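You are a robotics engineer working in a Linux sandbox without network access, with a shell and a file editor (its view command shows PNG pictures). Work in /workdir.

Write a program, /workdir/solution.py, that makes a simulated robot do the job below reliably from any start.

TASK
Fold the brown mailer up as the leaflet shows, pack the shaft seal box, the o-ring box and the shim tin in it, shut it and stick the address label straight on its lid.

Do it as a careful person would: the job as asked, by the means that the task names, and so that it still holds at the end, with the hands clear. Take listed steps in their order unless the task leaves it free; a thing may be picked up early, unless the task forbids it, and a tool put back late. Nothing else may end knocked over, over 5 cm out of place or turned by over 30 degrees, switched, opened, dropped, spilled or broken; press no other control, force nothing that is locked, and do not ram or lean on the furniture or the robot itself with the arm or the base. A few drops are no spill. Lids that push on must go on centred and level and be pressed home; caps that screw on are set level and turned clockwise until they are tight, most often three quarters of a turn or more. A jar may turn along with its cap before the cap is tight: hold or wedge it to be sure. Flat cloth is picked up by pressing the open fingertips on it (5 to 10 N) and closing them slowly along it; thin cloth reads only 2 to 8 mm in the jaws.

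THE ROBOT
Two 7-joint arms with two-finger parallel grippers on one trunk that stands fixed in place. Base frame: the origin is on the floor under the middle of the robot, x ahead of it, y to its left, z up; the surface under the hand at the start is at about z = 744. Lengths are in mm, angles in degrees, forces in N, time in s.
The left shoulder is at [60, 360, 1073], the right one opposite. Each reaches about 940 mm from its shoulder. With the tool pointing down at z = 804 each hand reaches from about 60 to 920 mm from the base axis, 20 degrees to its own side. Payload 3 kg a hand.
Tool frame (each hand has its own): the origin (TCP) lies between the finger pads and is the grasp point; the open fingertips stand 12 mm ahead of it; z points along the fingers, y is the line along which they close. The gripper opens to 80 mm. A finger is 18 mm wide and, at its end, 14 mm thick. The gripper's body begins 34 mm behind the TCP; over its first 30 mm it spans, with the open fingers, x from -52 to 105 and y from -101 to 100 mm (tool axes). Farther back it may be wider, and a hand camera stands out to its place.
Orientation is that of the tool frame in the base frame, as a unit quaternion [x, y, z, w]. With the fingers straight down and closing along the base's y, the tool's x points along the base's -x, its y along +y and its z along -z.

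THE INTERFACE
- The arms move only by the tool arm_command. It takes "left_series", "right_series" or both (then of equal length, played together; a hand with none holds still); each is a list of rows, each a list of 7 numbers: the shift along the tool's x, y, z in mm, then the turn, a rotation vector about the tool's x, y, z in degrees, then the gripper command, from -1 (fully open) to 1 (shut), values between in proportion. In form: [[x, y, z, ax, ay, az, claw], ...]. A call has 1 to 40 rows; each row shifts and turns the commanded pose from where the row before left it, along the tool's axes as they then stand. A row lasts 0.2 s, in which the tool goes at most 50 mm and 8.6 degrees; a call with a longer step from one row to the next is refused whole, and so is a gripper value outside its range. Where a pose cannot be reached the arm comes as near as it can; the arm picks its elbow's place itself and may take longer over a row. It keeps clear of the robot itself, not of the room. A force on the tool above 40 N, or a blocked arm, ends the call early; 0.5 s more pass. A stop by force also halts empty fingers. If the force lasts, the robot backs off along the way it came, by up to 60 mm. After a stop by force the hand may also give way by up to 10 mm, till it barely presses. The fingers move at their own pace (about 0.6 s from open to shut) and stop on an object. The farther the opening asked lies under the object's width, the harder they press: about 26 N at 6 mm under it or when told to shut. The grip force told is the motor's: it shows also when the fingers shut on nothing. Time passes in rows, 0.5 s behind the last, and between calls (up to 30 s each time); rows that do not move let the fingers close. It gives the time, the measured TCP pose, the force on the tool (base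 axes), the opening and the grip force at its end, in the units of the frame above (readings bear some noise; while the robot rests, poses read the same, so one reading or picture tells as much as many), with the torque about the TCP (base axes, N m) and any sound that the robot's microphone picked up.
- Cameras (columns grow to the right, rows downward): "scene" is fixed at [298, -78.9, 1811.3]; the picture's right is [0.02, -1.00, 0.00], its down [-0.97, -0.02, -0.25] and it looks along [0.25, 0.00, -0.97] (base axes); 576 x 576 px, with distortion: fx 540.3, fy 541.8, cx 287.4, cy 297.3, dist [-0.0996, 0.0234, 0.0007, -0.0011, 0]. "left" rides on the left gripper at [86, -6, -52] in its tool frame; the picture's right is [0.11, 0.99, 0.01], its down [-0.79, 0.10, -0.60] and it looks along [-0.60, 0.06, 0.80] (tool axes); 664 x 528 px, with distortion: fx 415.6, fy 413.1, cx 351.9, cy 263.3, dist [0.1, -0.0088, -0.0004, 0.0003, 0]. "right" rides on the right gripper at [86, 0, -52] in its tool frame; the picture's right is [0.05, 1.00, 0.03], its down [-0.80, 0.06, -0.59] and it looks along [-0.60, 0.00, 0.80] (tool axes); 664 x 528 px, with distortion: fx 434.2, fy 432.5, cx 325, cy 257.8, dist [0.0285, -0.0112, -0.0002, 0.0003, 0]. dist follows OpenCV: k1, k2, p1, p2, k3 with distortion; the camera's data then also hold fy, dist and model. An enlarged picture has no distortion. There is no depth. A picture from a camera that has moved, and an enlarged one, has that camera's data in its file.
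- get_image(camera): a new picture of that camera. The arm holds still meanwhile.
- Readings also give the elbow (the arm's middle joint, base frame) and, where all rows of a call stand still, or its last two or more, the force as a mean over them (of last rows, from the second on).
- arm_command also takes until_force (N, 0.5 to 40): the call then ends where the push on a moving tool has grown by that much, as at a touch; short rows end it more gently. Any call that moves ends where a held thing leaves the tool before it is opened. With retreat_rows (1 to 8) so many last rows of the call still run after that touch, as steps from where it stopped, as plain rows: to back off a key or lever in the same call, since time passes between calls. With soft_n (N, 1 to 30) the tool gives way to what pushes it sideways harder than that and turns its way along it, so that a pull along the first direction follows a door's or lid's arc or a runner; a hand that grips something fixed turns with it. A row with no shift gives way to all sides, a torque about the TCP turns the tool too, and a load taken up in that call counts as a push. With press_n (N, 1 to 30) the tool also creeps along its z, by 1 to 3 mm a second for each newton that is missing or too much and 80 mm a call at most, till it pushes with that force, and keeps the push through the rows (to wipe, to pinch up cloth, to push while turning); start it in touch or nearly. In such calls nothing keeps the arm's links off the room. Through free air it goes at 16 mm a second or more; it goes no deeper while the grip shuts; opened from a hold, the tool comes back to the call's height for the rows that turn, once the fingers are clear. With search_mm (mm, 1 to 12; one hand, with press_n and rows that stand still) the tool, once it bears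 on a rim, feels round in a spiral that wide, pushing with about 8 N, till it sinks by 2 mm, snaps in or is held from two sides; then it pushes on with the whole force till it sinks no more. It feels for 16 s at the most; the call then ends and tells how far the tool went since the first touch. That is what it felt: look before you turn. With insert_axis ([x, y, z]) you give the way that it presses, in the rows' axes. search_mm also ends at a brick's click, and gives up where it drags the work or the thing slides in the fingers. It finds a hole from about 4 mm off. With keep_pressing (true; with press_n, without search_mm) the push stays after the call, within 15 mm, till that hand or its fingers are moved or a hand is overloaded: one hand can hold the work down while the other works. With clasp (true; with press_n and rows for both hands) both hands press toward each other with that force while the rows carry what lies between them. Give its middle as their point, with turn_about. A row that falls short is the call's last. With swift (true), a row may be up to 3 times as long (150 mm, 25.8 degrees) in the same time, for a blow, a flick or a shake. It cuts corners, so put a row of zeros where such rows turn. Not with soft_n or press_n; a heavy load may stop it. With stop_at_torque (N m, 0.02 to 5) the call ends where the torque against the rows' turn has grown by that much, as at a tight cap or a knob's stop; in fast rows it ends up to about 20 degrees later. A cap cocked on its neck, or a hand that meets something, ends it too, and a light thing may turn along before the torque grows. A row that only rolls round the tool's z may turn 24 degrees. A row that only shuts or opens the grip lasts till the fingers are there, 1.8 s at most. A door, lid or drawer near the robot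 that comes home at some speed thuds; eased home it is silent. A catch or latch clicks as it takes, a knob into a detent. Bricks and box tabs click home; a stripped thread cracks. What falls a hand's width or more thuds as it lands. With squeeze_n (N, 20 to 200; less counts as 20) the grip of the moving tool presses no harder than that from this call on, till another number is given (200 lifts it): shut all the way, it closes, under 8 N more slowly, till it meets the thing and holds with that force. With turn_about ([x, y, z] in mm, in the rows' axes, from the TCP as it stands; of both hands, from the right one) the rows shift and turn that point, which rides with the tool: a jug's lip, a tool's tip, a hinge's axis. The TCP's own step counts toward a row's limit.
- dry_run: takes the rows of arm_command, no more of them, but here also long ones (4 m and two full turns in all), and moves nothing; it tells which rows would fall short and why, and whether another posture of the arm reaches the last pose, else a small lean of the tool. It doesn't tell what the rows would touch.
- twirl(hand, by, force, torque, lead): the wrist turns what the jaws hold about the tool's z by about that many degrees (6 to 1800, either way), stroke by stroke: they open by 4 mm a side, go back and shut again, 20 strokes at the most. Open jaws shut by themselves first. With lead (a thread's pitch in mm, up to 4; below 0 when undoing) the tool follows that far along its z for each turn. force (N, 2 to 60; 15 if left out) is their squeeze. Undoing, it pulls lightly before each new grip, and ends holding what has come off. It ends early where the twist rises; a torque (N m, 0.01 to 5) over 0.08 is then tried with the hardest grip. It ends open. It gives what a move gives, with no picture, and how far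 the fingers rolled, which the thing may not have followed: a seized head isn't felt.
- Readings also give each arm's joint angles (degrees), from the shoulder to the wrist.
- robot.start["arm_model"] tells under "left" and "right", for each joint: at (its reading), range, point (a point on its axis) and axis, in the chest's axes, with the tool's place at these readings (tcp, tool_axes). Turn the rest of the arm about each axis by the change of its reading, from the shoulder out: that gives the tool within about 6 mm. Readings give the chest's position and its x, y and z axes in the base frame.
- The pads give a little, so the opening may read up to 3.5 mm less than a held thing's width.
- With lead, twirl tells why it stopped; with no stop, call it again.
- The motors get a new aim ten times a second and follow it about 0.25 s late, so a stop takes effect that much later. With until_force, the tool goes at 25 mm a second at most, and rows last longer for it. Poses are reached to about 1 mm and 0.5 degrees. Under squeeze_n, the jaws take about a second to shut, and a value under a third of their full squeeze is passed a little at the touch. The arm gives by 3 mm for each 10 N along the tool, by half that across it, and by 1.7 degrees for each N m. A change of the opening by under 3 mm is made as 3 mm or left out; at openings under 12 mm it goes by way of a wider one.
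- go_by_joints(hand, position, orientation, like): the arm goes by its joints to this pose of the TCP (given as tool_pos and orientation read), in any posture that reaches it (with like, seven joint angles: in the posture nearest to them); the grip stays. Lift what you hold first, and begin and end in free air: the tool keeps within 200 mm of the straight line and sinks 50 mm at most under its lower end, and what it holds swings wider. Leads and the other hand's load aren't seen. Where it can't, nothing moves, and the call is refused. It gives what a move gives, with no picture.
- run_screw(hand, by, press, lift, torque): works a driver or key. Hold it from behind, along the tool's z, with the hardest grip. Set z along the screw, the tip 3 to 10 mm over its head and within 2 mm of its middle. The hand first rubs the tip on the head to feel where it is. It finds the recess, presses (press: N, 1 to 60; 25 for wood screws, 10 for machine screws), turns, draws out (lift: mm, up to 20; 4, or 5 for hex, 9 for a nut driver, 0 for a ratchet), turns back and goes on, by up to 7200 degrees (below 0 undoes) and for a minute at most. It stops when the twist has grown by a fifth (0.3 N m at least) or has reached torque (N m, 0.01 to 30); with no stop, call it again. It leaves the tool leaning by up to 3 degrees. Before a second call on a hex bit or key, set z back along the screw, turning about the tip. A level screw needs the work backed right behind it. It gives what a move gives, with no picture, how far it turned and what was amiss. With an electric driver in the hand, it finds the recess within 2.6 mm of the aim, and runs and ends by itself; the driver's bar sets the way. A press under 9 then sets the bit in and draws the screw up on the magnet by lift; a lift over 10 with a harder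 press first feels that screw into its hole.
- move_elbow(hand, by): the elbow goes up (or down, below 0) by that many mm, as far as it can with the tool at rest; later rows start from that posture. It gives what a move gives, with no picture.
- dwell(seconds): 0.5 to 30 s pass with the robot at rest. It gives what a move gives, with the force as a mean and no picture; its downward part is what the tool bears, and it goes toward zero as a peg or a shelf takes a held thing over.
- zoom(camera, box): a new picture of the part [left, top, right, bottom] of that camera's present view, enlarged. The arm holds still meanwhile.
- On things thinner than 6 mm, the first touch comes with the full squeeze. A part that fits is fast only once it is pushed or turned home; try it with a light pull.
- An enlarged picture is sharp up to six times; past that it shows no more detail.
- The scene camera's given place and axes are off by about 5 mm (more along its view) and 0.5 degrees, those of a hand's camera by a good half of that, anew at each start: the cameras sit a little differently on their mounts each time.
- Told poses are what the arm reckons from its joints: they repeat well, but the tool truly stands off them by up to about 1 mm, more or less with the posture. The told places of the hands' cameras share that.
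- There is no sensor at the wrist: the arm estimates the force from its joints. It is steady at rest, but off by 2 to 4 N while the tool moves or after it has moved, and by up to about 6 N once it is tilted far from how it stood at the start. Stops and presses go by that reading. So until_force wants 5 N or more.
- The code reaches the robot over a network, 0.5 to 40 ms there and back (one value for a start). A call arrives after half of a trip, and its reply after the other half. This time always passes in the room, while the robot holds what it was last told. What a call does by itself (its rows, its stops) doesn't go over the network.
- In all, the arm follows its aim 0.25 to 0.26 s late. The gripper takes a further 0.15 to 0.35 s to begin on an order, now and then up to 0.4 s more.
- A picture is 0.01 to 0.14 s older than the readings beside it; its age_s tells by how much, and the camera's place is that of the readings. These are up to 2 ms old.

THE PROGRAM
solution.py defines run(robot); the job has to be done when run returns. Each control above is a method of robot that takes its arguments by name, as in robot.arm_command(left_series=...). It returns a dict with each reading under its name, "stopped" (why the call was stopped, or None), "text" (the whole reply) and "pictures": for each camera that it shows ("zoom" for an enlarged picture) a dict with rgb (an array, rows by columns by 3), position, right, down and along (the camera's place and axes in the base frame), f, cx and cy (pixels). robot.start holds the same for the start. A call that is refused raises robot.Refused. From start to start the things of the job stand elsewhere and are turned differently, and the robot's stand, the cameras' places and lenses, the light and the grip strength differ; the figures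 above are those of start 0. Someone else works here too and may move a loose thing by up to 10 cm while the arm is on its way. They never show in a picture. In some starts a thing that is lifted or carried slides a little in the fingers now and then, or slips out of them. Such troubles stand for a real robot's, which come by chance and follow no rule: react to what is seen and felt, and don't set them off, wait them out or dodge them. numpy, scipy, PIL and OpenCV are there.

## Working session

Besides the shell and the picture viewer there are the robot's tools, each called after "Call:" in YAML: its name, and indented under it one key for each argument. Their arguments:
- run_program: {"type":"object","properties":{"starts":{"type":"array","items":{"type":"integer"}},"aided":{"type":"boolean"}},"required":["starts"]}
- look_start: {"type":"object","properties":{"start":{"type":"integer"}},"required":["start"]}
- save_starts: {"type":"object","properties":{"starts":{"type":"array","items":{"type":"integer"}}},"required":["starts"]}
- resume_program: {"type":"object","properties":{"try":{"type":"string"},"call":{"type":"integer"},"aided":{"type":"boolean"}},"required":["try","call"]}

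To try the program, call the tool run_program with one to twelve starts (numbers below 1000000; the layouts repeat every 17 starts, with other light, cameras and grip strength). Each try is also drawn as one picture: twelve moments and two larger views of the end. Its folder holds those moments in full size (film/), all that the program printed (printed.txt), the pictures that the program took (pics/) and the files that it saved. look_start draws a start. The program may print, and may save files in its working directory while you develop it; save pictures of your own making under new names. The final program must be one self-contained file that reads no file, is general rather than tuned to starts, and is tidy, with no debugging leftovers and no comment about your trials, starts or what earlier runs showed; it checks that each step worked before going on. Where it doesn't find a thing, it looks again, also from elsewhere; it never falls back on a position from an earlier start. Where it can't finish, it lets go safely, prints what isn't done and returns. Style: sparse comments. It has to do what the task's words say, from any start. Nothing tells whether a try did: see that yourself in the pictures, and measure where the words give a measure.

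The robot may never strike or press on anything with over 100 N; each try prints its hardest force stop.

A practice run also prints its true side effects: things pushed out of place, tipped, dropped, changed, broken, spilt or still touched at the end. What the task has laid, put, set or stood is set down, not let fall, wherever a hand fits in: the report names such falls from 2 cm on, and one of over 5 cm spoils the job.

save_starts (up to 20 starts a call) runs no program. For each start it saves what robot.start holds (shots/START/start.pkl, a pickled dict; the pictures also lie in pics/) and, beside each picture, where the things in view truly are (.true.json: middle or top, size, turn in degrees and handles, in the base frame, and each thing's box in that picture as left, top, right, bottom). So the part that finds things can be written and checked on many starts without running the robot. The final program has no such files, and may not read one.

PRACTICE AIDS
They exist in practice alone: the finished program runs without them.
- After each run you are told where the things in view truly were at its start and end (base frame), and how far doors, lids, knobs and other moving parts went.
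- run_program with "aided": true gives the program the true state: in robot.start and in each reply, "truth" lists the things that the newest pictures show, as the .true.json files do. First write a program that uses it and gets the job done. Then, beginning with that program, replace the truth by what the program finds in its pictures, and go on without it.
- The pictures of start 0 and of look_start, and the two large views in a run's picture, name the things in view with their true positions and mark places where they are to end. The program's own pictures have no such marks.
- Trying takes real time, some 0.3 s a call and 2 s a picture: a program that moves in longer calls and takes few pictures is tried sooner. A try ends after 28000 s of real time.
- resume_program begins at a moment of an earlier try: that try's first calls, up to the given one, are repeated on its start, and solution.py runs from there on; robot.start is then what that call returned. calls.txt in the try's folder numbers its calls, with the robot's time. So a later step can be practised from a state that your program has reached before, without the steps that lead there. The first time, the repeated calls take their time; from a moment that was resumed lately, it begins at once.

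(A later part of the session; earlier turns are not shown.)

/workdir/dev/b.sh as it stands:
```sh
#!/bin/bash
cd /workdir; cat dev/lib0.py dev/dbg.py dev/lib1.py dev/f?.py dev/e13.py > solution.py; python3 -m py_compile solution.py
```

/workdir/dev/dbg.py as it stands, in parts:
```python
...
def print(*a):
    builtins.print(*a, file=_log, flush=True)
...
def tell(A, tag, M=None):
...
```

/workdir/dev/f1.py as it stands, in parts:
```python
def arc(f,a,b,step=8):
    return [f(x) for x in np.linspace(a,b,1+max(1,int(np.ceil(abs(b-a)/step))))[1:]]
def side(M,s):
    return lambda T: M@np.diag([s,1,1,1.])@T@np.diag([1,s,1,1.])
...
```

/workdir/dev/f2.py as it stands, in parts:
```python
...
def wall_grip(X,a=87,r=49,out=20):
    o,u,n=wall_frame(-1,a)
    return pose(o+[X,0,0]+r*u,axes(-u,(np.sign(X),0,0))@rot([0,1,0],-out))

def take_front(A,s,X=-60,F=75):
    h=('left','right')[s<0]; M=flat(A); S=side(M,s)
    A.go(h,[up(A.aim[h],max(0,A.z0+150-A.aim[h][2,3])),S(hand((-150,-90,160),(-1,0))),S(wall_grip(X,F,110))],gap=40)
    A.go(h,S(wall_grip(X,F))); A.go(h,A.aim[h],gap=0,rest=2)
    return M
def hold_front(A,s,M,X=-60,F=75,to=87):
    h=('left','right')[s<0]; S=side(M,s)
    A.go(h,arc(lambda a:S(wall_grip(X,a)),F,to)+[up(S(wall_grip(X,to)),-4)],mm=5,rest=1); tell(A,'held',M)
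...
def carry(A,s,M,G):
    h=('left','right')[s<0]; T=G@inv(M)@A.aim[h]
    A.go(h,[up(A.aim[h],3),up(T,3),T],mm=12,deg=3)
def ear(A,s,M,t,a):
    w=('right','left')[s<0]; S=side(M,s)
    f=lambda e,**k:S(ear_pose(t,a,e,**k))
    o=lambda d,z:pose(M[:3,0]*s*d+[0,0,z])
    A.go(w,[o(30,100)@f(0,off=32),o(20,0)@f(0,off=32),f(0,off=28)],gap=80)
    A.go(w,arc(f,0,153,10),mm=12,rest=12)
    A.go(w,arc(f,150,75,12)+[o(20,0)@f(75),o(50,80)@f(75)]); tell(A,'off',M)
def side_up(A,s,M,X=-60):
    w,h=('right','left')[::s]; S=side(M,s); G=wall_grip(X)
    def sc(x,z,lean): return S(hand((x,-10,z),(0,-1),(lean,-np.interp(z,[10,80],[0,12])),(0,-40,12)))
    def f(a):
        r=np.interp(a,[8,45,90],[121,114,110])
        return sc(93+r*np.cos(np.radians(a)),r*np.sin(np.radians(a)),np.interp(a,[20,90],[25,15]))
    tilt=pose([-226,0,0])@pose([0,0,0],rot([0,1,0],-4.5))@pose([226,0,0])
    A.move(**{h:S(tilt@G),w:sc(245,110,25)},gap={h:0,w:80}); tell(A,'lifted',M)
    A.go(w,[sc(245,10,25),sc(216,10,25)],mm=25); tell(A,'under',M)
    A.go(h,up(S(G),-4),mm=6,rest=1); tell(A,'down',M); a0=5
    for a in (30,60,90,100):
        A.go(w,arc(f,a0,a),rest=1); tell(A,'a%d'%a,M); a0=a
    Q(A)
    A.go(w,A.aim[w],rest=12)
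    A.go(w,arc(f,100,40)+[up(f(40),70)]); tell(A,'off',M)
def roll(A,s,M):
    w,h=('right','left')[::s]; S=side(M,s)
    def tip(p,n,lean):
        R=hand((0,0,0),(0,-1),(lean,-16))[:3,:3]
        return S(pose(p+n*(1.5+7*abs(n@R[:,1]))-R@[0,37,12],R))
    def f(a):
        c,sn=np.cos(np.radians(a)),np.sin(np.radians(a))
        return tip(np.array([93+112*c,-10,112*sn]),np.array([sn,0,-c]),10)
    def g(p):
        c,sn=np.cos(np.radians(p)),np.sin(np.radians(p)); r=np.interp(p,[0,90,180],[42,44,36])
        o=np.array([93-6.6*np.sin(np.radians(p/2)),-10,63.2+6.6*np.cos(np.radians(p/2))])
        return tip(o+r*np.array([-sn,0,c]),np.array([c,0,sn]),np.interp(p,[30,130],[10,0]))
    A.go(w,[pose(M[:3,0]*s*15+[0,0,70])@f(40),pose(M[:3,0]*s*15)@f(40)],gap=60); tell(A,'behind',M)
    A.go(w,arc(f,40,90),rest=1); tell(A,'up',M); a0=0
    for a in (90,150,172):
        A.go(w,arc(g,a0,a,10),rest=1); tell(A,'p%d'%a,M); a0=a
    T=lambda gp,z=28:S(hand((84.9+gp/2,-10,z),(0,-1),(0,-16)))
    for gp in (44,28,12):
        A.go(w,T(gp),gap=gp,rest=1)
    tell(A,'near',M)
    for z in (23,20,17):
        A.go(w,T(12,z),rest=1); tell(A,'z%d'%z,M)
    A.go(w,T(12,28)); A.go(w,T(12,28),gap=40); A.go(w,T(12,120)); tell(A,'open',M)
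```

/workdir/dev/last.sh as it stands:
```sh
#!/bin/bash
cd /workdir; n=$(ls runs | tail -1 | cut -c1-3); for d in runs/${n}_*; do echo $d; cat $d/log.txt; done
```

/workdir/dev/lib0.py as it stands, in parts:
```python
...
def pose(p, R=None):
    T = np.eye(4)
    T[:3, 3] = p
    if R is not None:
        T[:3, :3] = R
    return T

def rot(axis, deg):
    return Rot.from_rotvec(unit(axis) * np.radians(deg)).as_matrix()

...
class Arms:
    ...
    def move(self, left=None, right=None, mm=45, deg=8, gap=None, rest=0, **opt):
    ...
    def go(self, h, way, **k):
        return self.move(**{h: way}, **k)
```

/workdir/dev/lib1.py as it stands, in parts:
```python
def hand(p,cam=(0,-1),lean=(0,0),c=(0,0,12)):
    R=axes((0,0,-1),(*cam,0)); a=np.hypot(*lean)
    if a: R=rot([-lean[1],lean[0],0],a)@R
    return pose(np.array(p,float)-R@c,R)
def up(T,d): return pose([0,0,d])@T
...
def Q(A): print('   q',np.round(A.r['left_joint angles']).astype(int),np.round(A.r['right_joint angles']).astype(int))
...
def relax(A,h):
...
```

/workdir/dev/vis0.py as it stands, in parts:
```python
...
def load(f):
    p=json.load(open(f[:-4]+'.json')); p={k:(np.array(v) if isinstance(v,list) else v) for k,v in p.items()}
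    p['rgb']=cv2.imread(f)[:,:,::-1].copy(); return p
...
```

```bash
cd /workdir && dev/last.sh | sed 's/Ro=90 Rt=80 Ri=99//; s/eR[FB]=90//g' | cut -c1-200
```

```text
runs/047_start14
   q [-118   23  122  144  -24   51   22] [ 63 -16 -42 145 -14  48 -58] [  84.  464. 1382.] [  96. -411. 1394.]
relax left [-117   22  121  143  -24   51   22] [ -6 -12  10 144   2  47   1] [ -6 -12  10 144   2  47   1] (array([ 0. ,  0. , -0.2]), array([-0.2, -0. ,  0.3])) 
relax right [ 63 -16 -41 144 -14  48 -57] [  4 -12  17 144   5  47 -72] [  4 -12  17 144   4  47 -71] (array([-0.5, -0.5, -0.1]), array([-0. ,  0.2,  0.2])) 
   q [ -6 -12  10 145   3  47   2] [  9  18  35 141  22  12 -70] [  74.  347. 1399.] [ 213. -287. 1352.]
   q [ -6 -12  10 145   3  47   2] [ 13  29  31 139  19   4 -70] [  74.  347. 1399.] [ 260. -272. 1316.]
   q [ -6 -12  10 145   3  47   2] [ 11  29  32 139  19   3 -71] [  74.  347. 1399.] [ 262. -275. 1315.]
   q [ -6 -12  10 145   3  47   2] [-17  26  44 150  18   3 -85] [  74.  347. 1399.] [ 260. -361. 1331.]
carried t274 M[500 -59 746] y-90 t0 | l[499.9 329.8 980.3] f[-1 2 1] g40 r[441.3 -115.9 783.1] f[-2 0 -1] g3 | F=90 B=88 lid=8 tuck=1   wR=1
   q [ -6 -12  10 145   3  47   2] [-16  26  44 151  17   1 -85] [  74.  347. 1399.] [ 260. -360. 1331.]
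held t276 M[500 -59 747] y-90 t1 | l[-390.1 -0.3 234.5] f[-2 0 1] g40 r[55.7 -58.9 37.1] f[-2 -3 14] g3 | F=90 B=88 lid=8 tuck=1   wR=1
   q [ 17  17  15 153  -5   7  37] [-16  26  43 151  17   1 -85] [ 215.  289. 1352.] [ 260. -358. 1331.]
   q [ 21  26  14 135  -6  18  39] [-16  26  44 151  17   1 -85] [ 248.  266. 1323.] [ 260. -359. 1331.]
   q [  6   8  20 146   4  25  22] [-16  26  43 150  17   1 -84] [ 175.  320. 1376.] [ 260. -357. 1332.]
off t287 M[499 -58 746] y-90 t1 | l[-207.2 -24.3 112.3] f[0 -2 -1] g80 r[55.4 -59.9 36.8] f[-2 -2 11] g3 | F=90 B=88 Lt=1 Li=1   wR=1
   q [-12  47  35 110  -2  22 -75] [-16  26  43 150  17   2 -84] [ 341.  369. 1239.] [ 259. -357. 1332.]
   q [ 32  37  16 128  64 -24 -14] [-16  26  43 151  17   1 -84] [ 264.  205. 1276.] [ 260. -357. 1331.]
   q [ 37  14  -3 145  51  -5 -17] [-16  26  43 150  17   2 -84] [ 189.  269. 1359.] [ 260. -358. 1331.]
off t303 M[500 -59 746] y-90 t0 | l[-207.2 26.1 109. ] f[0 -3 -1] g80 r[55.5 -59.4 36.8] f[-2 -1 7] g3 | F=89 B=89 Lt=1 Li=1   wR=1
relax left [ 36  14  -2 145  51  -4 -17] [ 27  13  -6 149 -17  -6  39] [ 27  13  -5 149 -12  -7  35] (array([-0.4, -0.3,  0.3]), array([ 0.2, -0.3,  0.2])) 
rel t305 M[500 -58 746] y-90 t0 | l[-206.3 26.4 109.7] f[0 -1 0] g80 r[55.5 -59.4 36.8] f[-2 -1 9] g3 | F=89 B=89 Lt=1 Li=1   wR=1
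lifted t306 M[500 -60 767] y-90 t5 | l[-208.7 -11.4 126. ] f[-1 -1 -1] g80 r[58.9 -60.7 50.6] f[-2 -1 -1] g3 | F=89 B=89 Lt=1 Li=1  
under t309 M[500 -60 767] y-90 t5 | l[-180.6 -9.5 26.6] f[-1 0 1] g80 r[59.1 -60.9 50.6] f[-1 -2 0] g3 | F=89 Lt=1 Li=1  eLF=85  eLB=85
down t310 M[501 -59 748] y-90 t2 | l[-181. -9.7 26.8] f[-2 0 1] g80 r[55.8 -60.2 36.6] f[1 -1 9] g3 | F=89 Lo=6 Lt=4 Li=3  eLF=85  eLB=85
a30 t312 M[500 -60 748] y-90 t2 | l[-158.4 -11.4 74.6] f[-2 -2 1] g80 r[56. -60.6 36.6] f[1 -3 10] g3 | F=89 Lo=23 Lt=11 Li=10  eLF=85 
a60 t313 M[501 -60 748] y-90 t2 | l[-111.7 -11.1 110.9] f[-2 -1 0] g80 r[55.8 -60.7 36.6] f[0 -3 10] g3 | F=89 Lo=54 Lt=9 Li=8  eLF=86 
STOP stopped in row 5 (left hand): the force on the tool passed its limit at 52 N (the readings are from after the stop); the commanded pose is now the measured one
a90 t315 M[503 -71 751] y-92 t3 | l[-80.1 -4.2 123. ] f[1 -1 1] g80 r[66.3 -59.6 37.7] f[1 -1 -1] g3 | F=89 Lo=66 Lt=4 Li=4  eLF=88  wL=8
a100 t316 M[503 -70 751] y-92 t3 | l[-37.6 -10.5 119.5] f[-2 -2 0] g80 r[66.3 -59.4 37.7] f[1 -2 -1] g3 | F=89 Lo=90 Lt=5 Li=4   wL=8 B~90
   q [ 19  19  20 135 -13   8  50] [-19  26  46 153  18  -3 -85]
off t322 M[503 -70 751] y-92 t3 | l[-146.5 -11.7 159.4] f[-1 -2 -1] g80 r[65.7 -59.5 37.7] f[0 -2 0] g3 | F=89 B=88 Lo=47 Lt=1 Li=1   wL=8
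behind t323 M[503 -70 751] y-92 t3 | l[-236.2 -9.8 60.9] f[-1 -2 -1] g60 r[65.8 -59.4 37.7] f[1 -1 -1] g3 | F=89 B=88 Lo=47 Lt=1 Li=1   wR=1
up t326 M[503 -70 751] y-92 t3 | l[-139.9 -9.2 106.5] f[-1 -2 0] g60 r[66. -59.4 37.8] f[0 -1 0] g3 | F=89 Lo=81 Lt=4 Li=3  eLF=89  wL=8
p90 t328 M[502 -71 749] y-91 t1 | l[-83.1 -9.6 68.7] f[-2 0 3] g60 r[66.5 -59.5 37.5] f[1 -2 -4] g3 | F=88 Lo=90 Lt=82 Li=9  eLF=90  eLB=90
p150 t330 M[502 -71 746] y-91 t0 | l[-96.1 -10.6 39.9] f[6 -3 7] g60 r[65.6 -59.4 37.8] f[-3 -1 -2] g3 | F=88 Lo=90 Lt=100 Li=59  eLF=90  eLB=90
p172 t331 M[501 -68 746] y-91 t0 | l[-101.6 -11. 38.9] f[16 -3 16] g62 r[62.9 -59.4 37.6] f[-11 1 -2] g3 | F=88 Lo=89 Lt=98 Li=63  eLF=89  eLB=89
near t335 M[501 -64 746] y-90 t0 | l[-82.9 -12.5 38.5] f[13 -7 19] g16 r[60. -60. 36.8] f[-20 3 -7] g3 | F=88 Lo=89 Lt=95 Li=67  eLF=89  eLB=90
z23 t336 M[501 -64 746] y-90 t0 | l[-82.9 -12.5 38.5] f[11 -9 32] g16 r[60.1 -60. 36.8] f[-20 1 -3] g3 | F=88 Lo=89 Lt=94 Li=68  eLF=89  eLB=90
STOP stopped in row 2 (left hand): the force on the tool passed its limit at 42 N (the readings are from after the stop); the commanded pose is now the measured one
z20 t337 M[501 -65 746] y-91 t0 | l[-82.1 -11.5 38.8] f[-3 -3 2] g16 r[60.5 -60.2 36.8] f[-1 -2 -1] g3 | F=88 Lo=89 Lt=91 Li=73  eLF=89  eLB=89
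STOP stopped in row 2 (left hand): the force on the tool passed its limit at 50 N (the readings are from after the stop); the commanded pose is now the measured one
z17 t338 M[501 -65 746] y-91 t0 | l[-82.1 -11. 38.9] f[-1 -1 3] g16 r[60.5 -59.5 36.8] f[1 -2 0] g3 | F=88 Lo=89 Lt=87 Li=78  eLF=90  eLB=90
open t343 M[502 -65 746] y-91 t0 | l[-89.5 -9.9 119.6] f[-2 -2 -1] g40 r[60.3 -59.4 36.7] f[-1 -1 1] g3 | F=88 Lo=51 Lt=56 Li=43  eLF=85  wL=8
   q [ 32  14   5 136 -33  20  66] [-19  27  46 152  17  -3 -85]
free t347 M[500 -60 746] y-90 t0 | l[-89.2 -9.9 119.6] f[-1 -2 -1] g40 r[199.8 -90.9 159.6] f[-1 0 0] g40 | F=89 B=88 tuck=1 Lo=50 Lt=56 Li=43 eLF=86 eLB=85 wL=8
```

```bash
cd /workdir && cat >> dev/f2.py <<'E'
def lid_frame(a,B=88):
    """origin on the lid hinge, y along the lid, z its inner normal"""
    return pose([0,59,0],rot([1,0,0],B))@pose([0,63,0],rot([1,0,0],a))
def lid_back(A,s,M,to=-35):
    w=('right','left')[s<0]; S=side(M,s)
    f=lambda a:S(hand((lid_frame(a)@[55,145,1.5,1])[:3],(0,-1),(5,0),(-9,0,12)))
    A.go(w,[up(f(22),50),f(22)],gap=20)
    A.go(w,arc(f,22,to),rest=8); tell(A,'lidback',M)
    A.go(w,arc(f,to,5)+[S(hand((200,-20,210)))]); tell(A,'off',M)
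E
cat > dev/e13.py <<'E'

def run(robot):
    A = Arms(robot); A.z0=745.8
    A.move(left=hand((500,330,980),(-1,0)),right=hand((470,-200,980),(0,-1))); relax(A,'left'); relax(A,'right')
    M=take_front(A,-1,F=90)
    G=pose([500,-60,A.z0],rot([0,0,1],-90))
    carry(A,-1,M,G); tell(A,'carried'); M=G
    hold_front(A,-1,M,F=90,to=90)
    lid_back(A,-1,M)
    ear(A,-1,M,-1,89); ear(A,-1,M,1,88); relax(A,'left'); tell(A,'rel',M)
    side_up(A,-1,M)
    roll(A,-1,M); Q(A)
E
dev/b.sh
```

```text
(no output)
```

Call:
resume_program:
  try: "044_start14"
  call: 113
  aided: true

```text
start 14: the program ran to its end; ended at 350 s after 41 calls; force stops 1, the hardest at 50 N; side effects: so mailer front is still touched; picture: runs/048_start14/film.png
truly, at the start (base frame, mm): brown mailer middle [509.0, -57.0, 746.0], turned -81.0 degrees; shaft seal box middle [648.0, 323.0, 754.0], turned 12.0 degrees; brown mailer inside top [512.0, -56.0, 747.0], turned -81.0 degrees; o-ring box middle [796.0, 110.0, 752.0], turned 170.0 degrees; shim tin middle [636.0, 228.0, 753.0], turned 161.0 degrees; address label middle [618.0, -300.0, 819.0], turned -106.0 degrees; label feeder middle [656.0, -311.0, 782.0], turned -106.0 degrees; brown mailer right inner wall middle [539.0, -249.0, 746.0], turned to 0.0 degrees (shut 90.0, open 0.0); brown mailer right wall top middle [533.0, -215.0, 746.0], turned to 0.0 degrees (shut 90.0, open 0.0); brown mailer right outer wall middle [528.0, -180.0, 746.0], turned to -0.0 degrees (shut 90.0, open 0.0); brown mailer right back ear middle [615.0, -158.0, 746.0], turned to 0.0 degrees (shut 90.0, open 0.0); brown mailer right front ear middle [439.0, -186.0, 746.0], turned to -0.0 degrees (shut 90.0, open 0.0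); brown mailer right lid wing middle [703.0, -133.0, 746.0], turned to 0.0 degrees (shut 90.0, open 0.0); brown mailer back wall middle [598.0, -43.0, 746.0], turned to -0.0 degrees (shut 90.0, open 0.0); brown mailer left inner wall middle [478.0, 135.0, 746.0], turned to 0.0 degrees (shut 90.0, open 0.0); brown mailer front wall middle [419.0, -71.0, 746.0], turned to 0.0 degrees (shut 90.0, open 0.0)
truly, at the end (base frame, mm): brown mailer middle [503.0, -65.0, 749.0], turned -90.0 degrees; shaft seal box middle [648.0, 323.0, 754.0], turned 12.0 degrees; brown mailer inside top [507.0, -65.0, 751.0], turned -90.0 degrees; o-ring box middle [797.0, 114.0, 752.0], turned 170.0 degrees; shim tin middle [636.0, 228.0, 753.0], turned 161.0 degrees; address label middle [618.0, -300.0, 819.0], turned -106.0 degrees; brown mailer front wall middle [443.0, -65.0, 779.0], turned to 89.5 degrees (shut 90.0, open 0.0); brown mailer right wall top middle [502.0, -156.0, 811.0], turned to 80.0 degrees (shut 90.0, open 0.0); brown mailer right inner wall middle [502.0, -152.0, 781.0], turned to 99.3 degrees (shut 90.0, open 0.0); brown mailer right outer wall middle [502.0, -159.0, 779.0], turned to 89.6 degrees (shut 90.0, open 0.0); brown mailer left lid wing middle [571.0, 39.0, 872.0], turned to -0.0 degrees (shut 90.0, open 0.0); brown mailer left front ear middle [469.0, 28.0, 780.0], turned to 82.8 degrees (shut 90.0, open 0.0); brown mailer left back ear middle [535.0, 28.0, 782.0], turned to 83.5 degrees (shut 90.0, open 0.0); brown mailer lid middle [571.0, -66.0, 870.0], turned to -10.4 degrees (shut 90.0, open 0.0); brown mailer left outer wall middle [503.0, 60.0, 751.0], turned to 0.2 degrees (shut 90.0, open 0.0); brown mailer back wall middle [561.0, -65.0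, 782.0], turned to 89.3 degrees (shut 90.0, open 0.0)
truly, parts that move: brown mailer right inner wall turns from 90 (shut) to 0 (open) degrees: 0 at the start, 0 to 99.3 on the way, 99.3 at the end; brown mailer right wall top turns from 90 (shut) to 0 (open) degrees: 0 at the start, 0 to 80.1 on the way, 80 at the end; brown mailer right outer wall turns from 90 (shut) to 0 (open) degrees: -0 at the start, -0 to 89.6 on the way, 89.6 at the end; brown mailer right back ear turns from 90 (shut) to 0 (open) degrees: 0 at the start, 0 to 0 on the way, 0 at the end; brown mailer right front ear turns from 90 (shut) to 0 (open) degrees: -0 at the start, -0 to 89.5 on the way, 89.5 at the end; brown mailer right lid wing turns from 90 (shut) to 0 (open) degrees: 0 at the start, 0 to 1.2 on the way, 1.2 at the end; brown mailer back wall turns from 90 (shut) to 0 (open) degrees: -0 at the start, -0 to 89.3 on the way, 89.3 at the end; brown mailer left inner wall turns from 90 (shut) to 0 (open) degrees: 0 at the start, 0 to 0.8 on the way, 0.1 at the end
```

```bash
cd /workdir && dev/last.sh | sed 's/Ro=90 Rt=80 Ri=99//; s/eR[FB]=90//g' | cut -c1-200 | grep -v -e relax -e '^a[36]0' -e under -e lifted -e behind; tail -1 runs/048_start14/calls.txt
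```

```text
runs/048_start14
carried t274 M[500 -59 746] y-90 t0 | l[500.3 329.8 980. ] f[-1 0 0] g40 r[441.5 -114.8 783.4] f[-1 -1 3] g3 | F=90 B=88 lid=8 tuck=1   wR=1
held t275 M[500 -59 746] y-90 t0 | l[-390. 0. 234.3] f[0 -1 0] g40 r[54.7 -58.3 37.6] f[-1 0 5] g3 | F=90 B=88 lid=8 tuck=1   wR=1
lidback t282 M[501 -59 746] y-90 t0 | l[-55.3 137.7 180. ] f[0 -2 1] g20 r[54.5 -58.2 37.6] f[-1 -2 10] g3 | F=90 B=84 lid=-28 tuck=-2   wR=1
off t285 M[501 -59 746] y-90 t0 | l[-199.5 -20.3 210. ] f[0 0 1] g20 r[54.1 -58.1 37.5] f[2 -3 11] g3 | F=90 B=88 lid=-12   wR=1
off t297 M[500 -59 746] y-90 t0 | l[-207.5 -23.8 112.6] f[0 0 1] g80 r[54.3 -58.2 37.1] f[-1 -2 8] g3 | F=90 B=88 Lt=1 Li=1  eLF=86 
off t313 M[501 -59 746] y-90 t0 | l[-206.8 25.3 109.7] f[-1 -2 -2] g80 r[54. -58.2 36.8] f[-3 -1 8] g3 | F=90 B=89 Lt=1 Li=1   eLB=84
rel t315 M[501 -59 746] y-90 t0 | l[-207. 26.3 109.6] f[-1 -1 0] g80 r[54.2 -58.2 36.8] f[-3 -1 8] g3 | F=90 B=89 Lt=1 Li=1   eLB=84
STOP stopped in row 4 (right hand): the force on the tool passed its limit at 50 N (the readings are from after the stop); the commanded pose is now the measured one
down t319 M[503 -64 750] y-90 t3 | l[-181.2 -9.6 26.4] f[-2 -1 0] g80 r[57.1 -58.8 50.3] f[-2 -1 -1] g3 | F=90 Lo=-2  eLF=86  eLB=84
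a90 t324 M[503 -65 750] y-90 t2 | l[-53.2 -12. 121.2] f[-1 -2 0] g80 r[58.2 -57.8 50.1] f[0 -1 -1] g3 | F=90 B=89 lid=-10  eLF=86  eLB=84
a100 t325 M[503 -65 750] y-90 t2 | l[-34. -11.5 118.9] f[-1 -2 -1] g80 r[58.2 -57.8 50.1] f[-1 0 -1] g3 | F=90 B=89 lid=-10  eLF=86  eLB=84
   q [ 18  19  21 135 -15   8  52] [-24  26  50 152  18  -1 -86]
off t331 M[503 -65 750] y-90 t2 | l[-142.9 -11.4 159.2] f[-1 -2 0] g80 r[57.9 -58. 50.8] f[-1 -1 0] g3 | F=90 B=89  eLF=86  eLB=84 wR=1
up t335 M[503 -65 750] y-90 t2 | l[-136.8 -9.1 106.8] f[-1 -2 0] g60 r[58.1 -57.9 50.6] f[1 -2 -1] g3 | F=90 Lo=-2  eLF=86  eLB=84
p90 t338 M[503 -65 750] y-90 t2 | l[-80.4 -9.9 67.9] f[1 -1 -1] g60 r[58.1 -57.9 50.6] f[0 -2 -1] g3 | F=90 Lo=-2  eLF=86  eLB=84
p150 t339 M[503 -65 750] y-90 t2 | l[-96.8 -10.8 35.8] f[1 -2 -2] g60 r[58. -58. 50.6] f[1 -1 -1] g3 | F=90 Lo=-2  eLF=86  eLB=84
p172 t341 M[503 -65 750] y-90 t2 | l[-108.3 -10.1 29.1] f[0 -2 -1] g60 r[58. -57.9 50.6] f[1 -1 -1] g3 | F=90 Lo=-2  eLF=86  eLB=84
near t344 M[503 -65 750] y-90 t2 | l[-89.5 -10. 28.7] f[1 -1 -1] g12 r[58. -58. 50.6] f[1 -1 -1] g3 | F=90 Lo=-2  eLF=83  eLB=84
z23 t345 M[503 -65 750] y-90 t2 | l[-89.7 -10. 23.6] f[-1 -1 0] g12 r[58. -57.9 50.7] f[1 -1 -1] g3 | F=90 Lo=-2  eLF=83  eLB=84
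z20 t346 M[503 -66 748] y-90 t2 | l[-89.7 -9.8 21.2] f[-1 -2 2] g12 r[58.4 -58.2 49.7] f[0 -1 -2] g3 | F=90 Lo=-1  eLF=82  eLB=84
z17 t347 M[503 -67 747] y-90 t1 | l[-89.5 -9.7 19.6] f[-2 -1 4] g12 r[58.5 -58.1 49.7] f[0 -1 -3] g3 | F=90  eLF=82  eLB=84
open t350 M[503 -65 749] y-90 t2 | l[-90.4 -10.3 120.9] f[-1 -2 -1] g40 r[57.9 -57.6 50.6] f[0 -2 -2] g3 | F=90 lid=-10  eLF=83  eLB=84 B~91
   q [ 28  14   8 136 -35  20  68] [-24  26  51 152  18   0 -87]
154 350.0 s arm_command
```

```bash
cd /workdir && dev/last.sh | sed 's/Ro=90 Rt=80 Ri=99//; s/eR[FB]=90//g' | cut -c1-200 | grep -e under -e lifted; python3 - <<'E'
import pickle
for i in range(17):
    S=pickle.load(open(f'/workdir/shots/{i}/start.pkl','rb'))
    if i==0: print(S.keys())
E
```

```text
lifted t316 M[499 -66 747] y-90 t0 | l[-209. -11.8 126.9] f[-1 -1 0] g80 r[59. -60.6 50.9] f[-1 -3 0] g4 | F=90 B=89 Lt=1   wR=1
under t318 M[501 -66 748] y-90 t2 | l[-180.2 -9.7 26.9] f[-1 0 2] g80 r[58.2 -60.5 51. ] f[-1 -4 9] g2 | F=90 Lt=1  eLF=86  eLB=84
dict_keys(['stopped', 'text', 'time', 'left_tool_pos', 'left_orientation', 'left_ft_force', 'left_wrist_torque', 'left_grip_width', 'left_gripper_force', 'left_joint angles', 'left_elbow', 'right_tool_pos', 'right_orientation', 'right_ft_force', 'right_wrist_torque', 'right_grip_width', 'right_gripper_force', 'right_joint angles', 'right_elbow', 'chest position', 'chest axes', 'pictures', 'arm_model'])
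```

```bash
cd /workdir && grep -n go_by runs/048_start14/calls.txt; sed -i 's/tilt=pose(\[-226,0,0\])@pose(\[0,0,0\],rot(\[0,1,0\],-4.5))@pose(\[226,0,0\])/tilt=pose([foot,0,0],rot([0,1,0],-np.degrees(38\/(226-foot))))@pose([-foot,0,0])/; s/def side_up(A,s,M,X=-60):/def side_up(A,s,M,X=-60,foot=-226,F=87):/; s/S=side(M,s); G=wall_grip(X)$/S=side(M,s); G=wall_grip(X,F)/' dev/f2.py
cat > dev/e13.py <<'E'

def run(robot):
    A = Arms(robot); A.z0=745.8
    M=pose([500,-60,A.z0],rot([0,0,1],-90)); A.aim['right']=up(side(M,-1)(wall_grip(-60,90)),-4)
    side_up(A,-1,M,foot=-94,F=90)
    roll(A,-1,M); Q(A)
E
dev/b.sh
```

```text
115:115 263.5 s go_by_joints
116:116 265.9 s go_by_joints
131:131 315.1 s go_by_joints
```

Call:
resume_program:
  try: "048_start14"
  call: 131
  aided: true

```text
start 14: the program ran to its end; ended at 351 s after 23 calls; force stops 0; side effects: so mailer front is still touched; picture: runs/049_start14/film.png
truly, at the start (base frame, mm): brown mailer middle [509.0, -57.0, 746.0], turned -81.0 degrees; shaft seal box middle [648.0, 323.0, 754.0], turned 12.0 degrees; brown mailer inside top [512.0, -56.0, 747.0], turned -81.0 degrees; o-ring box middle [796.0, 110.0, 752.0], turned 170.0 degrees; shim tin middle [636.0, 228.0, 753.0], turned 161.0 degrees; address label middle [618.0, -300.0, 819.0], turned -106.0 degrees; label feeder middle [656.0, -311.0, 782.0], turned -106.0 degrees; brown mailer right inner wall middle [539.0, -249.0, 746.0], turned to 0.0 degrees (shut 90.0, open 0.0); brown mailer right wall top middle [533.0, -215.0, 746.0], turned to 0.0 degrees (shut 90.0, open 0.0); brown mailer right outer wall middle [528.0, -180.0, 746.0], turned to -0.0 degrees (shut 90.0, open 0.0); brown mailer right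 back ear middle [615.0, -158.0, 746.0], turned to 0.0 degrees (shut 90.0, open 0.0); brown mailer right front ear middle [439.0, -186.0, 746.0], turned to -0.0 degrees (shut 90.0, open 0.0); brown mailer right lid wing middle [703.0, -133.0, 746.0], turned to 0.0 degrees (shut 90.0, open 0.0); brown mailer back wall middle [598.0, -43.0, 746.0], turned to -0.0 degrees (shut 90.0, open 0.0); brown mailer left inner wall middle [478.0, 135.0, 746.0], turned to 0.0 degrees (shut 90.0, open 0.0); brown mailer front wall middle [419.0, -71.0, 746.0], turned to 0.0 degrees (shut 90.0, open 0.0)
truly, at the end (base frame, mm): brown mailer middle [501.0, -59.0, 746.0], turned -90.0 degrees; shaft seal box middle [648.0, 323.0, 754.0], turned 12.0 degrees; brown mailer inside top [505.0, -59.0, 747.0], turned -90.0 degrees; o-ring box middle [797.0, 114.0, 752.0], turned 170.0 degrees; shim tin middle [636.0, 228.0, 753.0], turned 161.0 degrees; address label middle [618.0, -300.0, 819.0], turned -106.0 degrees; brown mailer front wall middle [442.0, -59.0, 777.0], turned to 90.0 degrees (shut 90.0, open 0.0); brown mailer right inner wall middle [501.0, -146.0, 779.0], turned to 99.2 degrees (shut 90.0, open 0.0); brown mailer left wall top middle [501.0, 31.0, 810.0], turned to 73.1 degrees (shut 90.0, open 0.0); brown mailer right outer wall middle [501.0, -153.0, 778.0], turned to 89.6 degrees (shut 90.0, open 0.0); brown mailer left lid wing middle [573.0, 46.0, 866.0], turned to -0.0 degrees (shut 90.0, open 0.0); brown mailer left inner wall middle [501.0, 24.0, 780.0], turned to 99.6 degrees (shut 90.0, open 0.0); brown mailer left outer wall middle [501.0, 34.0, 778.0], turned to 89.4 degrees (shut 90.0, open 0.0); brown mailer left front ear middle [468.0, 31.0, 776.0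], turned to 89.5 degrees (shut 90.0, open 0.0); brown mailer left back ear middle [534.0, 31.0, 776.0], turned to 89.5 degrees (shut 90.0, open 0.0); brown mailer lid middle [573.0, -59.0, 865.0], turned to -11.8 degrees (shut 90.0, open 0.0)
truly, parts that move: brown mailer right inner wall turns from 90 (shut) to 0 (open) degrees: 0 at the start, 0 to 99.2 on the way, 99.2 at the end; brown mailer right wall top turns from 90 (shut) to 0 (open) degrees: 0 at the start, 0 to 80.1 on the way, 80 at the end; brown mailer right outer wall turns from 90 (shut) to 0 (open) degrees: -0 at the start, -0 to 89.6 on the way, 89.6 at the end; brown mailer right back ear turns from 90 (shut) to 0 (open) degrees: 0 at the start, 0 to 0 on the way, 0 at the end; brown mailer right front ear turns from 90 (shut) to 0 (open) degrees: -0 at the start, -0 to 89.5 on the way, 89.5 at the end; brown mailer right lid wing turns from 90 (shut) to 0 (open) degrees: 0 at the start, 0 to 1.2 on the way, 1.2 at the end; brown mailer back wall turns from 90 (shut) to 0 (open) degrees: -0 at the start, -0 to 89.3 on the way, 89.3 at the end; brown mailer left inner wall turns from 90 (shut) to 0 (open) degrees: 0 at the start, 0 to 99.8 on the way, 99.6 at the end
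```

```bash
cd /workdir && dev/last.sh | sed 's/Ro=90 Rt=80 Ri=99//; s/eR[FB]=90//g' | cut -c1-200 | grep -v -e relax -e '^a[36]0' -e behind; tail -1 runs/049_start14/calls.txt
```

```text
runs/049_start14
lifted t317 M[500 -60 758] y-90 t7 | l[-208.5 -11.9 126.2] f[0 -1 0] g80 r[59.7 -58.6 42.1] f[0 -1 0] g3 | F=90 B=89 Lt=1 Li=1  
under t319 M[500 -60 758] y-90 t7 | l[-179.6 -9.9 26. ] f[-1 -1 0] g80 r[59.6 -58.4 42. ] f[0 -2 0] g3 | F=90 Lt=1 Li=1  eLF=86  eLB=84
down t320 M[501 -60 746] y-90 t0 | l[-179.9 -9.9 26.3] f[-2 -1 0] g80 r[54.8 -57.7 37.1] f[1 -2 4] g3 | F=90 Lo=7 Lt=4 Li=3  eLF=86  eLB=84
a90 t324 M[501 -59 746] y-90 t0 | l[-54.5 -12. 120.7] f[-1 -1 0] g80 r[54.4 -57.9 37. ] f[-2 -2 9] g3 | F=90 lid=-12 Lo=87 Lt=6 Li=6   B~89
a100 t326 M[501 -60 746] y-90 t0 | l[-35.3 -11.7 118.8] f[-3 -2 0] g80 r[54.6 -57.7 37. ] f[0 -2 8] g3 | F=90 lid=-12 Lo=90 Lt=15 Li=12   B~89
   q [ 20  19  20 135 -14   8  50] [-16  26  43 150  18   3 -84]
off t331 M[501 -59 746] y-90 t0 | l[-144.2 -11.7 158.5] f[-2 0 1] g80 r[54.4 -57.9 37. ] f[-3 -2 8] g3 | F=90 B=89 Lo=48 Lt=1 Li=1  
up t335 M[501 -60 746] y-90 t0 | l[-138.3 -9.3 105.9] f[-2 -1 -1] g60 r[54.7 -58. 36.9] f[-1 -4 12] g3 | F=90 Lo=88 Lt=4 Li=3  eLF=89 
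p90 t338 M[501 -60 746] y-90 t0 | l[-81.3 -9.6 68.2] f[0 -2 1] g60 r[54.7 -57.9 36.9] f[-2 -3 10] g3 | F=90 Lo=90 Lt=76 Li=12  eLF=90  eLB=90
p150 t340 M[501 -60 746] y-90 t0 | l[-97.6 -10.4 36. ] f[3 -3 0] g60 r[54.6 -58. 36.9] f[-2 -4 11] g3 | F=90 Lo=89 Lt=98 Li=49  eLF=90  eLB=90
p172 t341 M[501 -58 746] y-90 t0 | l[-106.2 -10.7 31.5] f[8 -3 5] g61 r[53.5 -58. 36.7] f[-4 0 7] g3 | F=90 Lo=89 Lt=98 Li=63  eLF=90  eLB=90
near t344 M[500 -57 746] y-90 t0 | l[-88.5 -10.4 30.1] f[4 -1 3] g18 r[52.3 -58.3 36.7] f[-7 -1 9] g3 | F=90 Lo=89 Lt=87 Li=77  eLF=90  eLB=90
z23 t346 M[500 -57 746] y-90 t0 | l[-89. -10. 30.5] f[1 -4 14] g16 r[52.5 -58.5 36.7] f[-6 -2 11] g3 | F=90 Lo=90 Lt=78 Li=90  eLF=90  eLB=90
z20 t347 M[500 -57 746] y-90 t0 | l[-88.9 -10. 30.5] f[-1 -5 20] g16 r[52.5 -58.6 36.7] f[-6 -2 12] g3 | F=90 Lo=90 Lt=77 Li=91  eLF=90  eLB=90
z17 t348 M[500 -57 746] y-90 t0 | l[-88.8 -10. 30.5] f[-4 -7 29] g16 r[52.5 -58.6 36.7] f[-6 2 4] g3 | F=90 Lo=90 Lt=77 Li=92  eLF=90  eLB=90
open t351 M[501 -59 746] y-90 t0 | l[-91.2 -10.4 120.2] f[0 -1 -1] g40 r[54.4 -58.4 36.6] f[-1 -5 12] g3 | F=90 Lo=89 Lt=73 Li=100  eLF=90 
   q [ 38  14  -1 137 -31  19  65] [-16  26  43 150  18   3 -84]
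154 351.2 s arm_command
```

```bash
cd /workdir && python3 - <<'E'
s=open('dev/f2.py').read()
a=s.index("    for a in (90,150,172):"); b=s.index("def lid_frame")
s=s[:a]+'''    for a in (90,150):
        A.go(w,arc(g,a0,a,10),rest=1); tell(A,'p%d'%a,M); a0=a
    T=lambda gp,z=36,x=84.9:S(hand((x+gp/2,-10,z),(0,-1),(0,-16)))
    for x,z in ((68,30),(74,32),(79,34),(84,36)):
        A.go(w,T(60,z,x),rest=1,mm=4); tell(A,'x%d'%x,M)
    for gp in (44,28,12):
        A.go(w,T(gp),gap=gp,rest=1); tell(A,'near',M)
    for z in (26,23,20):
        A.go(w,T(12,z),rest=1,mm=5); tell(A,'z%d'%z,M)
    A.go(w,T(12,28)); A.go(w,T(12,28),gap=40); A.go(w,T(12,120)); tell(A,'open',M)
'''+s[b:]
s=s.replace("[42,44,36]","[42,44,40]")
open('dev/f2.py','w').write(s)
E
cat > dev/e13.py <<'E'

def run(robot):
    A = Arms(robot); A.z0=745.8
    M=pose([500,-60,A.z0],rot([0,0,1],-90)); A.aim['right']=up(side(M,-1)(wall_grip(-60,90)),-4)
    roll(A,-1,M); Q(A)
E
dev/b.sh; grep -E ' 33[01]\.' runs/049_start14/calls.txt
```

```text
140 331.1 s arm_command
```

Call:
resume_program:
  try: "049_start14"
  call: 140
  aided: true

```text
start 14: the program ran to its end; ended at 355 s after 17 calls; force stops 0; side effects: so mailer front is still touched; picture: runs/050_start14/film.png
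truly, at the start (base frame, mm): brown mailer middle [509.0, -57.0, 746.0], turned -81.0 degrees; shaft seal box middle [648.0, 323.0, 754.0], turned 12.0 degrees; brown mailer inside top [512.0, -56.0, 747.0], turned -81.0 degrees; o-ring box middle [796.0, 110.0, 752.0], turned 170.0 degrees; shim tin middle [636.0, 228.0, 753.0], turned 161.0 degrees; address label middle [618.0, -300.0, 819.0], turned -106.0 degrees; label feeder middle [656.0, -311.0, 782.0], turned -106.0 degrees; brown mailer right inner wall middle [539.0, -249.0, 746.0], turned to 0.0 degrees (shut 90.0, open 0.0); brown mailer right wall top middle [533.0, -215.0, 746.0], turned to 0.0 degrees (shut 90.0, open 0.0); brown mailer right outer wall middle [528.0, -180.0, 746.0], turned to -0.0 degrees (shut 90.0, open 0.0); brown mailer right back ear middle [615.0, -158.0, 746.0], turned to 0.0 degrees (shut 90.0, open 0.0); brown mailer right front ear middle [439.0, -186.0, 746.0], turned to -0.0 degrees (shut 90.0, open 0.0); brown mailer right lid wing middle [703.0, -133.0, 746.0], turned to 0.0 degrees (shut 90.0, open 0.0); brown mailer back wall middle [598.0, -43.0, 746.0], turned to -0.0 degrees (shut 90.0, open 0.0); brown mailer left inner wall middle [478.0, 135.0, 746.0], turned to 0.0 degrees (shut 90.0, open 0.0); brown mailer front wall middle [419.0, -71.0, 746.0], turned to 0.0 degrees (shut 90.0, open 0.0)
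truly, at the end (base frame, mm): brown mailer middle [501.0, -59.0, 746.0], turned -90.0 degrees; shaft seal box middle [648.0, 323.0, 754.0], turned 12.0 degrees; brown mailer inside top [505.0, -59.0, 747.0], turned -90.0 degrees; o-ring box middle [797.0, 114.0, 752.0], turned 170.0 degrees; shim tin middle [636.0, 228.0, 753.0], turned 161.0 degrees; address label middle [618.0, -300.0, 819.0], turned -106.0 degrees; brown mailer left inner wall middle [501.0, 43.0, 814.0], turned to 48.4 degrees (shut 90.0, open 0.0); brown mailer right inner wall middle [501.0, -146.0, 779.0], turned to 99.2 degrees (shut 90.0, open 0.0); brown mailer right outer wall middle [501.0, -153.0, 778.0], turned to 89.6 degrees (shut 90.0, open 0.0); brown mailer left lid wing middle [574.0, 46.0, 866.0], turned to -0.0 degrees (shut 90.0, open 0.0); brown mailer left wall top middle [501.0, 72.0, 798.0], turned to 56.9 degrees (shut 90.0, open 0.0); brown mailer left front ear middle [468.0, 32.0, 776.0], turned to 86.7 degrees (shut 90.0, open 0.0); brown mailer left outer wall middle [501.0, 54.0, 771.0], turned to 51.4 degrees (shut 90.0, open 0.0); brown mailer left back ear middle [534.0, 32.0, 776.0], turned to 86.3 degrees (shut 90.0, open 0.0); brown mailer lid middle [574.0, -59.0, 865.0], turned to -11.8 degrees (shut 90.0, open 0.0); brown mailer back wall middle [561.0, -59.0, 777.0], turned to 89.3 degrees (shut 90.0, open 0.0)
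truly, parts that move: brown mailer right inner wall turns from 90 (shut) to 0 (open) degrees: 0 at the start, 0 to 99.2 on the way, 99.2 at the end; brown mailer right wall top turns from 90 (shut) to 0 (open) degrees: 0 at the start, 0 to 0 on the way, 0 at the end; brown mailer right outer wall turns from 90 (shut) to 0 (open) degrees: -0 at the start, -0 to 89.6 on the way, 89.6 at the end; brown mailer right back ear turns from 90 (shut) to 0 (open) degrees: 0 at the start, 0 to 0 on the way, 0 at the end; brown mailer right front ear turns from 90 (shut) to 0 (open) degrees: -0 at the start, -0 to -0 on the way, -0 at the end; brown mailer right lid wing turns from 90 (shut) to 0 (open) degrees: 0 at the start, 0 to 1.2 on the way, 1.2 at the end; brown mailer back wall turns from 90 (shut) to 0 (open) degrees: -0 at the start, -0 to 89.3 on the way, 89.3 at the end; brown mailer left inner wall turns from 90 (shut) to 0 (open) degrees: 0 at the start, 0 to 84.6 on the way, 48.4 at the end
```

```bash
cd /workdir && dev/last.sh | sed 's/Ro=90 Rt=80 Ri=99//; s/e[LR][FB]=90//g' | cut -c1-200 | grep -v -e relax -e '^a[36]0' -e behind; tail -1 runs/050_start14/calls.txt
```

```text
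runs/050_start14
up t335 M[501 -60 746] y-90 t0 | l[-138.1 -9.1 106.2] f[-1 -1 -1] g60 r[54.7 -57.8 36.8] f[-2 -2 9] g3 | F=90 B=89 Lo=88 Lt=4 Li=3 Ro=90 Ri=99 eLF=89 eLB=89
p90 t338 M[501 -60 746] y-90 t0 | l[-81.6 -9.3 68.2] f[-1 -2 1] g60 r[54.8 -57.6 36.8] f[0 -4 11] g3 | F=90 B=89 Lo=90 Lt=76 Li=11 Ro=90 Ri=99  
p150 t340 M[501 -60 746] y-90 t0 | l[-96.2 -10.4 33.7] f[1 -3 2] g60 r[54.6 -57.8 36.8] f[-1 -4 11] g3 | F=90 B=89 Lo=90 Lt=99 Li=49 Ro=90 Ri=99  
x68 t341 M[501 -59 746] y-90 t0 | l[-98.4 -10.2 30.7] f[1 -3 1] g60 r[54.5 -57.9 36.8] f[-1 -5 13] g3 | F=90 B=89 Lo=90 Lt=99 Li=54 Ro=90 Ri=99  
x74 t342 M[500 -59 746] y-90 t0 | l[-103.8 -10.3 31.7] f[2 -3 0] g60 r[54.1 -57.9 36.8] f[-2 -2 8] g3 | F=90 B=89 Lo=90 Lt=99 Li=61 Ro=90 Ri=99  
x79 t343 M[501 -58 746] y-90 t0 | l[-107.3 -10.2 34.4] f[4 -1 -2] g61 r[53.5 -58. 36.9] f[-4 -2 9] g3 | F=90 B=89 Lo=89 Lt=98 Li=63 Ro=90 Ri=99  
x84 t344 M[500 -56 747] y-89 t1 | l[-109.8 -11.1 36.2] f[12 -3 -4] g61 r[52. -57.9 37. ] f[-8 -1 10] g3 | F=90 B=89 Lo=89 Lt=98 Li=63 Ro=90 Ri=99  
near t345 M[500 -54 747] y-89 t1 | l[-103.2 -11.5 36.5] f[9 -2 -3] g46 r[50.9 -58.2 37.2] f[-11 0 9] g3 | F=90 B=89 Lo=89 Lt=98 Li=64 Ro=90 Ri=99  
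near t346 M[500 -55 747] y-89 t1 | l[-94.8 -11.4 36.8] f[10 -3 0] g29 r[51.1 -58.1 37.2] f[-12 0 10] g3 | F=90 B=89 Lo=89 Lt=97 Li=64 Ro=90 Ri=99  
near t348 M[501 -57 747] y-90 t1 | l[-89.1 -10.1 38.2] f[3 -1 2] g16 r[53. -57.7 37.3] f[-7 -2 8] g3 | F=90 B=89 Lo=89 Lt=86 Li=80 Ro=90 Ri=99  
z26 t349 M[501 -57 746] y-90 t0 | l[-88.8 -9.3 35.7] f[0 -3 20] g16 r[52.6 -57.8 36.9] f[-8 -1 6] g3 | F=90 B=89 Lo=90 Lt=83 Li=82 Ro=90 Ri=99  
z23 t350 M[501 -57 746] y-90 t0 | l[-88.5 -9.3 35.7] f[-2 -5 26] g16 r[52.6 -57.8 36.9] f[-8 -1 6] g3 | F=90 B=89 Lo=90 Lt=82 Li=84 Ro=90 Ri=99  
z20 t351 M[501 -57 746] y-90 t0 | l[-88.5 -9.2 35.7] f[-3 -4 32] g16 r[52.6 -57.8 36.9] f[-7 -2 8] g3 | F=90 B=89 Lo=90 Lt=81 Li=85 Ro=90 Ri=99  
open t355 M[501 -59 746] y-90 t0 | l[-91.8 -9.6 120.1] f[0 -2 -1] g40 r[54.2 -57.8 36.8] f[-1 -3 8] g3 | F=90 lid=-12 Lo=51 Lt=57 Li=48 Ro=90 Ri=99 eLF=87 eLB=86 B~89
   q [ 27  14  10 136 -35  20  68] [-16  26  43 150  18   3 -84]
157 355.1 s arm_command
```

```bash
cd /workdir && cat > dev/e13.py <<'E'

def run(robot):
    A = Arms(robot); A.z0=745.8
    M=pose([500,-60,A.z0],rot([0,0,1],-90)); S=side(M,-1); A.aim['right']=up(S(wall_grip(-60,90)),-4); w='left'
    T=lambda gp,z=24,x=84.9:S(hand((x+gp/2,-20,z),(0,-1),(0,-4)))
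    A.go(w,T(60,24,68),mm=4); tell(A,'x',M)
    A.go(w,T(60,24,80),mm=4,rest=1); tell(A,'x',M)
    for gp in (44,28):
        A.go(w,T(gp,x=80),gap=gp,rest=1); tell(A,'near',M)
    for k in range(4):
        A.go(w,T(10),gap=0,rest=4); tell(A,'pinch',M)
        g=A.r[w+'_grip_width']
        if g<10.5: break
        A.go(w,T(g+6,x=94.5-g+2),gap=g+6,rest=2); tell(A,'loose',M)
    A.go(w,T(12),gap=13,rest=3); tell(A,'loose',M)
    for z in (18,15):
        A.go(w,T(12,z),rest=1,mm=5); tell(A,'z%d'%z,M)
    A.go(w,T(12,28)); A.go(w,T(12,28),gap=40); A.go(w,T(12,120)); tell(A,'open',M)
E
dev/b.sh; grep -E ' 3(39|40|41)\.' runs/050_start14/calls.txt
```

```text
144 339.6 s arm_command
145 340.6 s arm_command
146 341.7 s arm_command
```

Call:
resume_program:
  try: "050_start14"
  call: 145
  aided: true

```text
start 14: the program ran to its end; ended at 353 s after 11 calls; force stops 0; side effects: so mailer front is still touched; picture: runs/051_start14/film.png
truly, at the start (base frame, mm): brown mailer middle [509.0, -57.0, 746.0], turned -81.0 degrees; shaft seal box middle [648.0, 323.0, 754.0], turned 12.0 degrees; brown mailer inside top [512.0, -56.0, 747.0], turned -81.0 degrees; o-ring box middle [796.0, 110.0, 752.0], turned 170.0 degrees; shim tin middle [636.0, 228.0, 753.0], turned 161.0 degrees; address label middle [618.0, -300.0, 819.0], turned -106.0 degrees; label feeder middle [656.0, -311.0, 782.0], turned -106.0 degrees; brown mailer right inner wall middle [539.0, -249.0, 746.0], turned to 0.0 degrees (shut 90.0, open 0.0); brown mailer right wall top middle [533.0, -215.0, 746.0], turned to 0.0 degrees (shut 90.0, open 0.0); brown mailer right outer wall middle [528.0, -180.0, 746.0], turned to -0.0 degrees (shut 90.0, open 0.0);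 brown mailer right back ear middle [615.0, -158.0, 746.0], turned to 0.0 degrees (shut 90.0, open 0.0); brown mailer right front ear middle [439.0, -186.0, 746.0], turned to -0.0 degrees (shut 90.0, open 0.0); brown mailer right lid wing middle [703.0, -133.0, 746.0], turned to 0.0 degrees (shut 90.0, open 0.0); brown mailer back wall middle [598.0, -43.0, 746.0], turned to -0.0 degrees (shut 90.0, open 0.0); brown mailer left inner wall middle [478.0, 135.0, 746.0], turned to 0.0 degrees (shut 90.0, open 0.0); brown mailer front wall middle [419.0, -71.0, 746.0], turned to 0.0 degrees (shut 90.0, open 0.0)
truly, at the end (base frame, mm): brown mailer middle [501.0, -60.0, 746.0], turned -90.0 degrees; shaft seal box middle [648.0, 323.0, 754.0], turned 12.0 degrees; brown mailer inside top [505.0, -60.0, 747.0], turned -90.0 degrees; o-ring box middle [797.0, 114.0, 752.0], turned 170.0 degrees; shim tin middle [636.0, 228.0, 753.0], turned 161.0 degrees; address label middle [618.0, -300.0, 819.0], turned -106.0 degrees; brown mailer front wall middle [442.0, -60.0, 777.0], turned to 90.1 degrees (shut 90.0, open 0.0); brown mailer right inner wall middle [501.0, -146.0, 779.0], turned to 99.2 degrees (shut 90.0, open 0.0); brown mailer right outer wall middle [501.0, -153.0, 778.0], turned to 89.6 degrees (shut 90.0, open 0.0); brown mailer left wall top middle [501.0, 30.0, 810.0], turned to 69.5 degrees (shut 90.0, open 0.0); brown mailer left lid wing middle [573.0, 46.0, 866.0], turned to -0.0 degrees (shut 90.0, open 0.0); brown mailer left inner wall middle [501.0, 26.0, 780.0], turned to 108.6 degrees (shut 90.0, open 0.0); brown mailer left front ear middle [468.0, 30.0, 776.0], turned to 89.6 degrees (shut 90.0, open 0.0); brown mailer left outer wall middle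 [501.0, 34.0, 778.0], turned to 89.8 degrees (shut 90.0, open 0.0); brown mailer left back ear middle [534.0, 30.0, 776.0], turned to 89.6 degrees (shut 90.0, open 0.0); brown mailer lid middle [573.0, -60.0, 865.0], turned to -11.7 degrees (shut 90.0, open 0.0)
truly, parts that move: brown mailer right inner wall turns from 90 (shut) to 0 (open) degrees: 0 at the start, 0 to 99.2 on the way, 99.2 at the end; brown mailer right wall top turns from 90 (shut) to 0 (open) degrees: 0 at the start, 0 to 80.1 on the way, 80 at the end; brown mailer right outer wall turns from 90 (shut) to 0 (open) degrees: -0 at the start, -0 to 89.6 on the way, 89.6 at the end; brown mailer right back ear turns from 90 (shut) to 0 (open) degrees: 0 at the start, 0 to 0 on the way, 0 at the end; brown mailer right front ear turns from 90 (shut) to 0 (open) degrees: -0 at the start, -0 to -0 on the way, -0 at the end; brown mailer right lid wing turns from 90 (shut) to 0 (open) degrees: 0 at the start, 0 to 1.2 on the way, 1.2 at the end; brown mailer back wall turns from 90 (shut) to 0 (open) degrees: -0 at the start, -0 to 89.3 on the way, 89.3 at the end; brown mailer left inner wall turns from 90 (shut) to 0 (open) degrees: 0 at the start, 0 to 110.7 on the way, 108.6 at the end
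```

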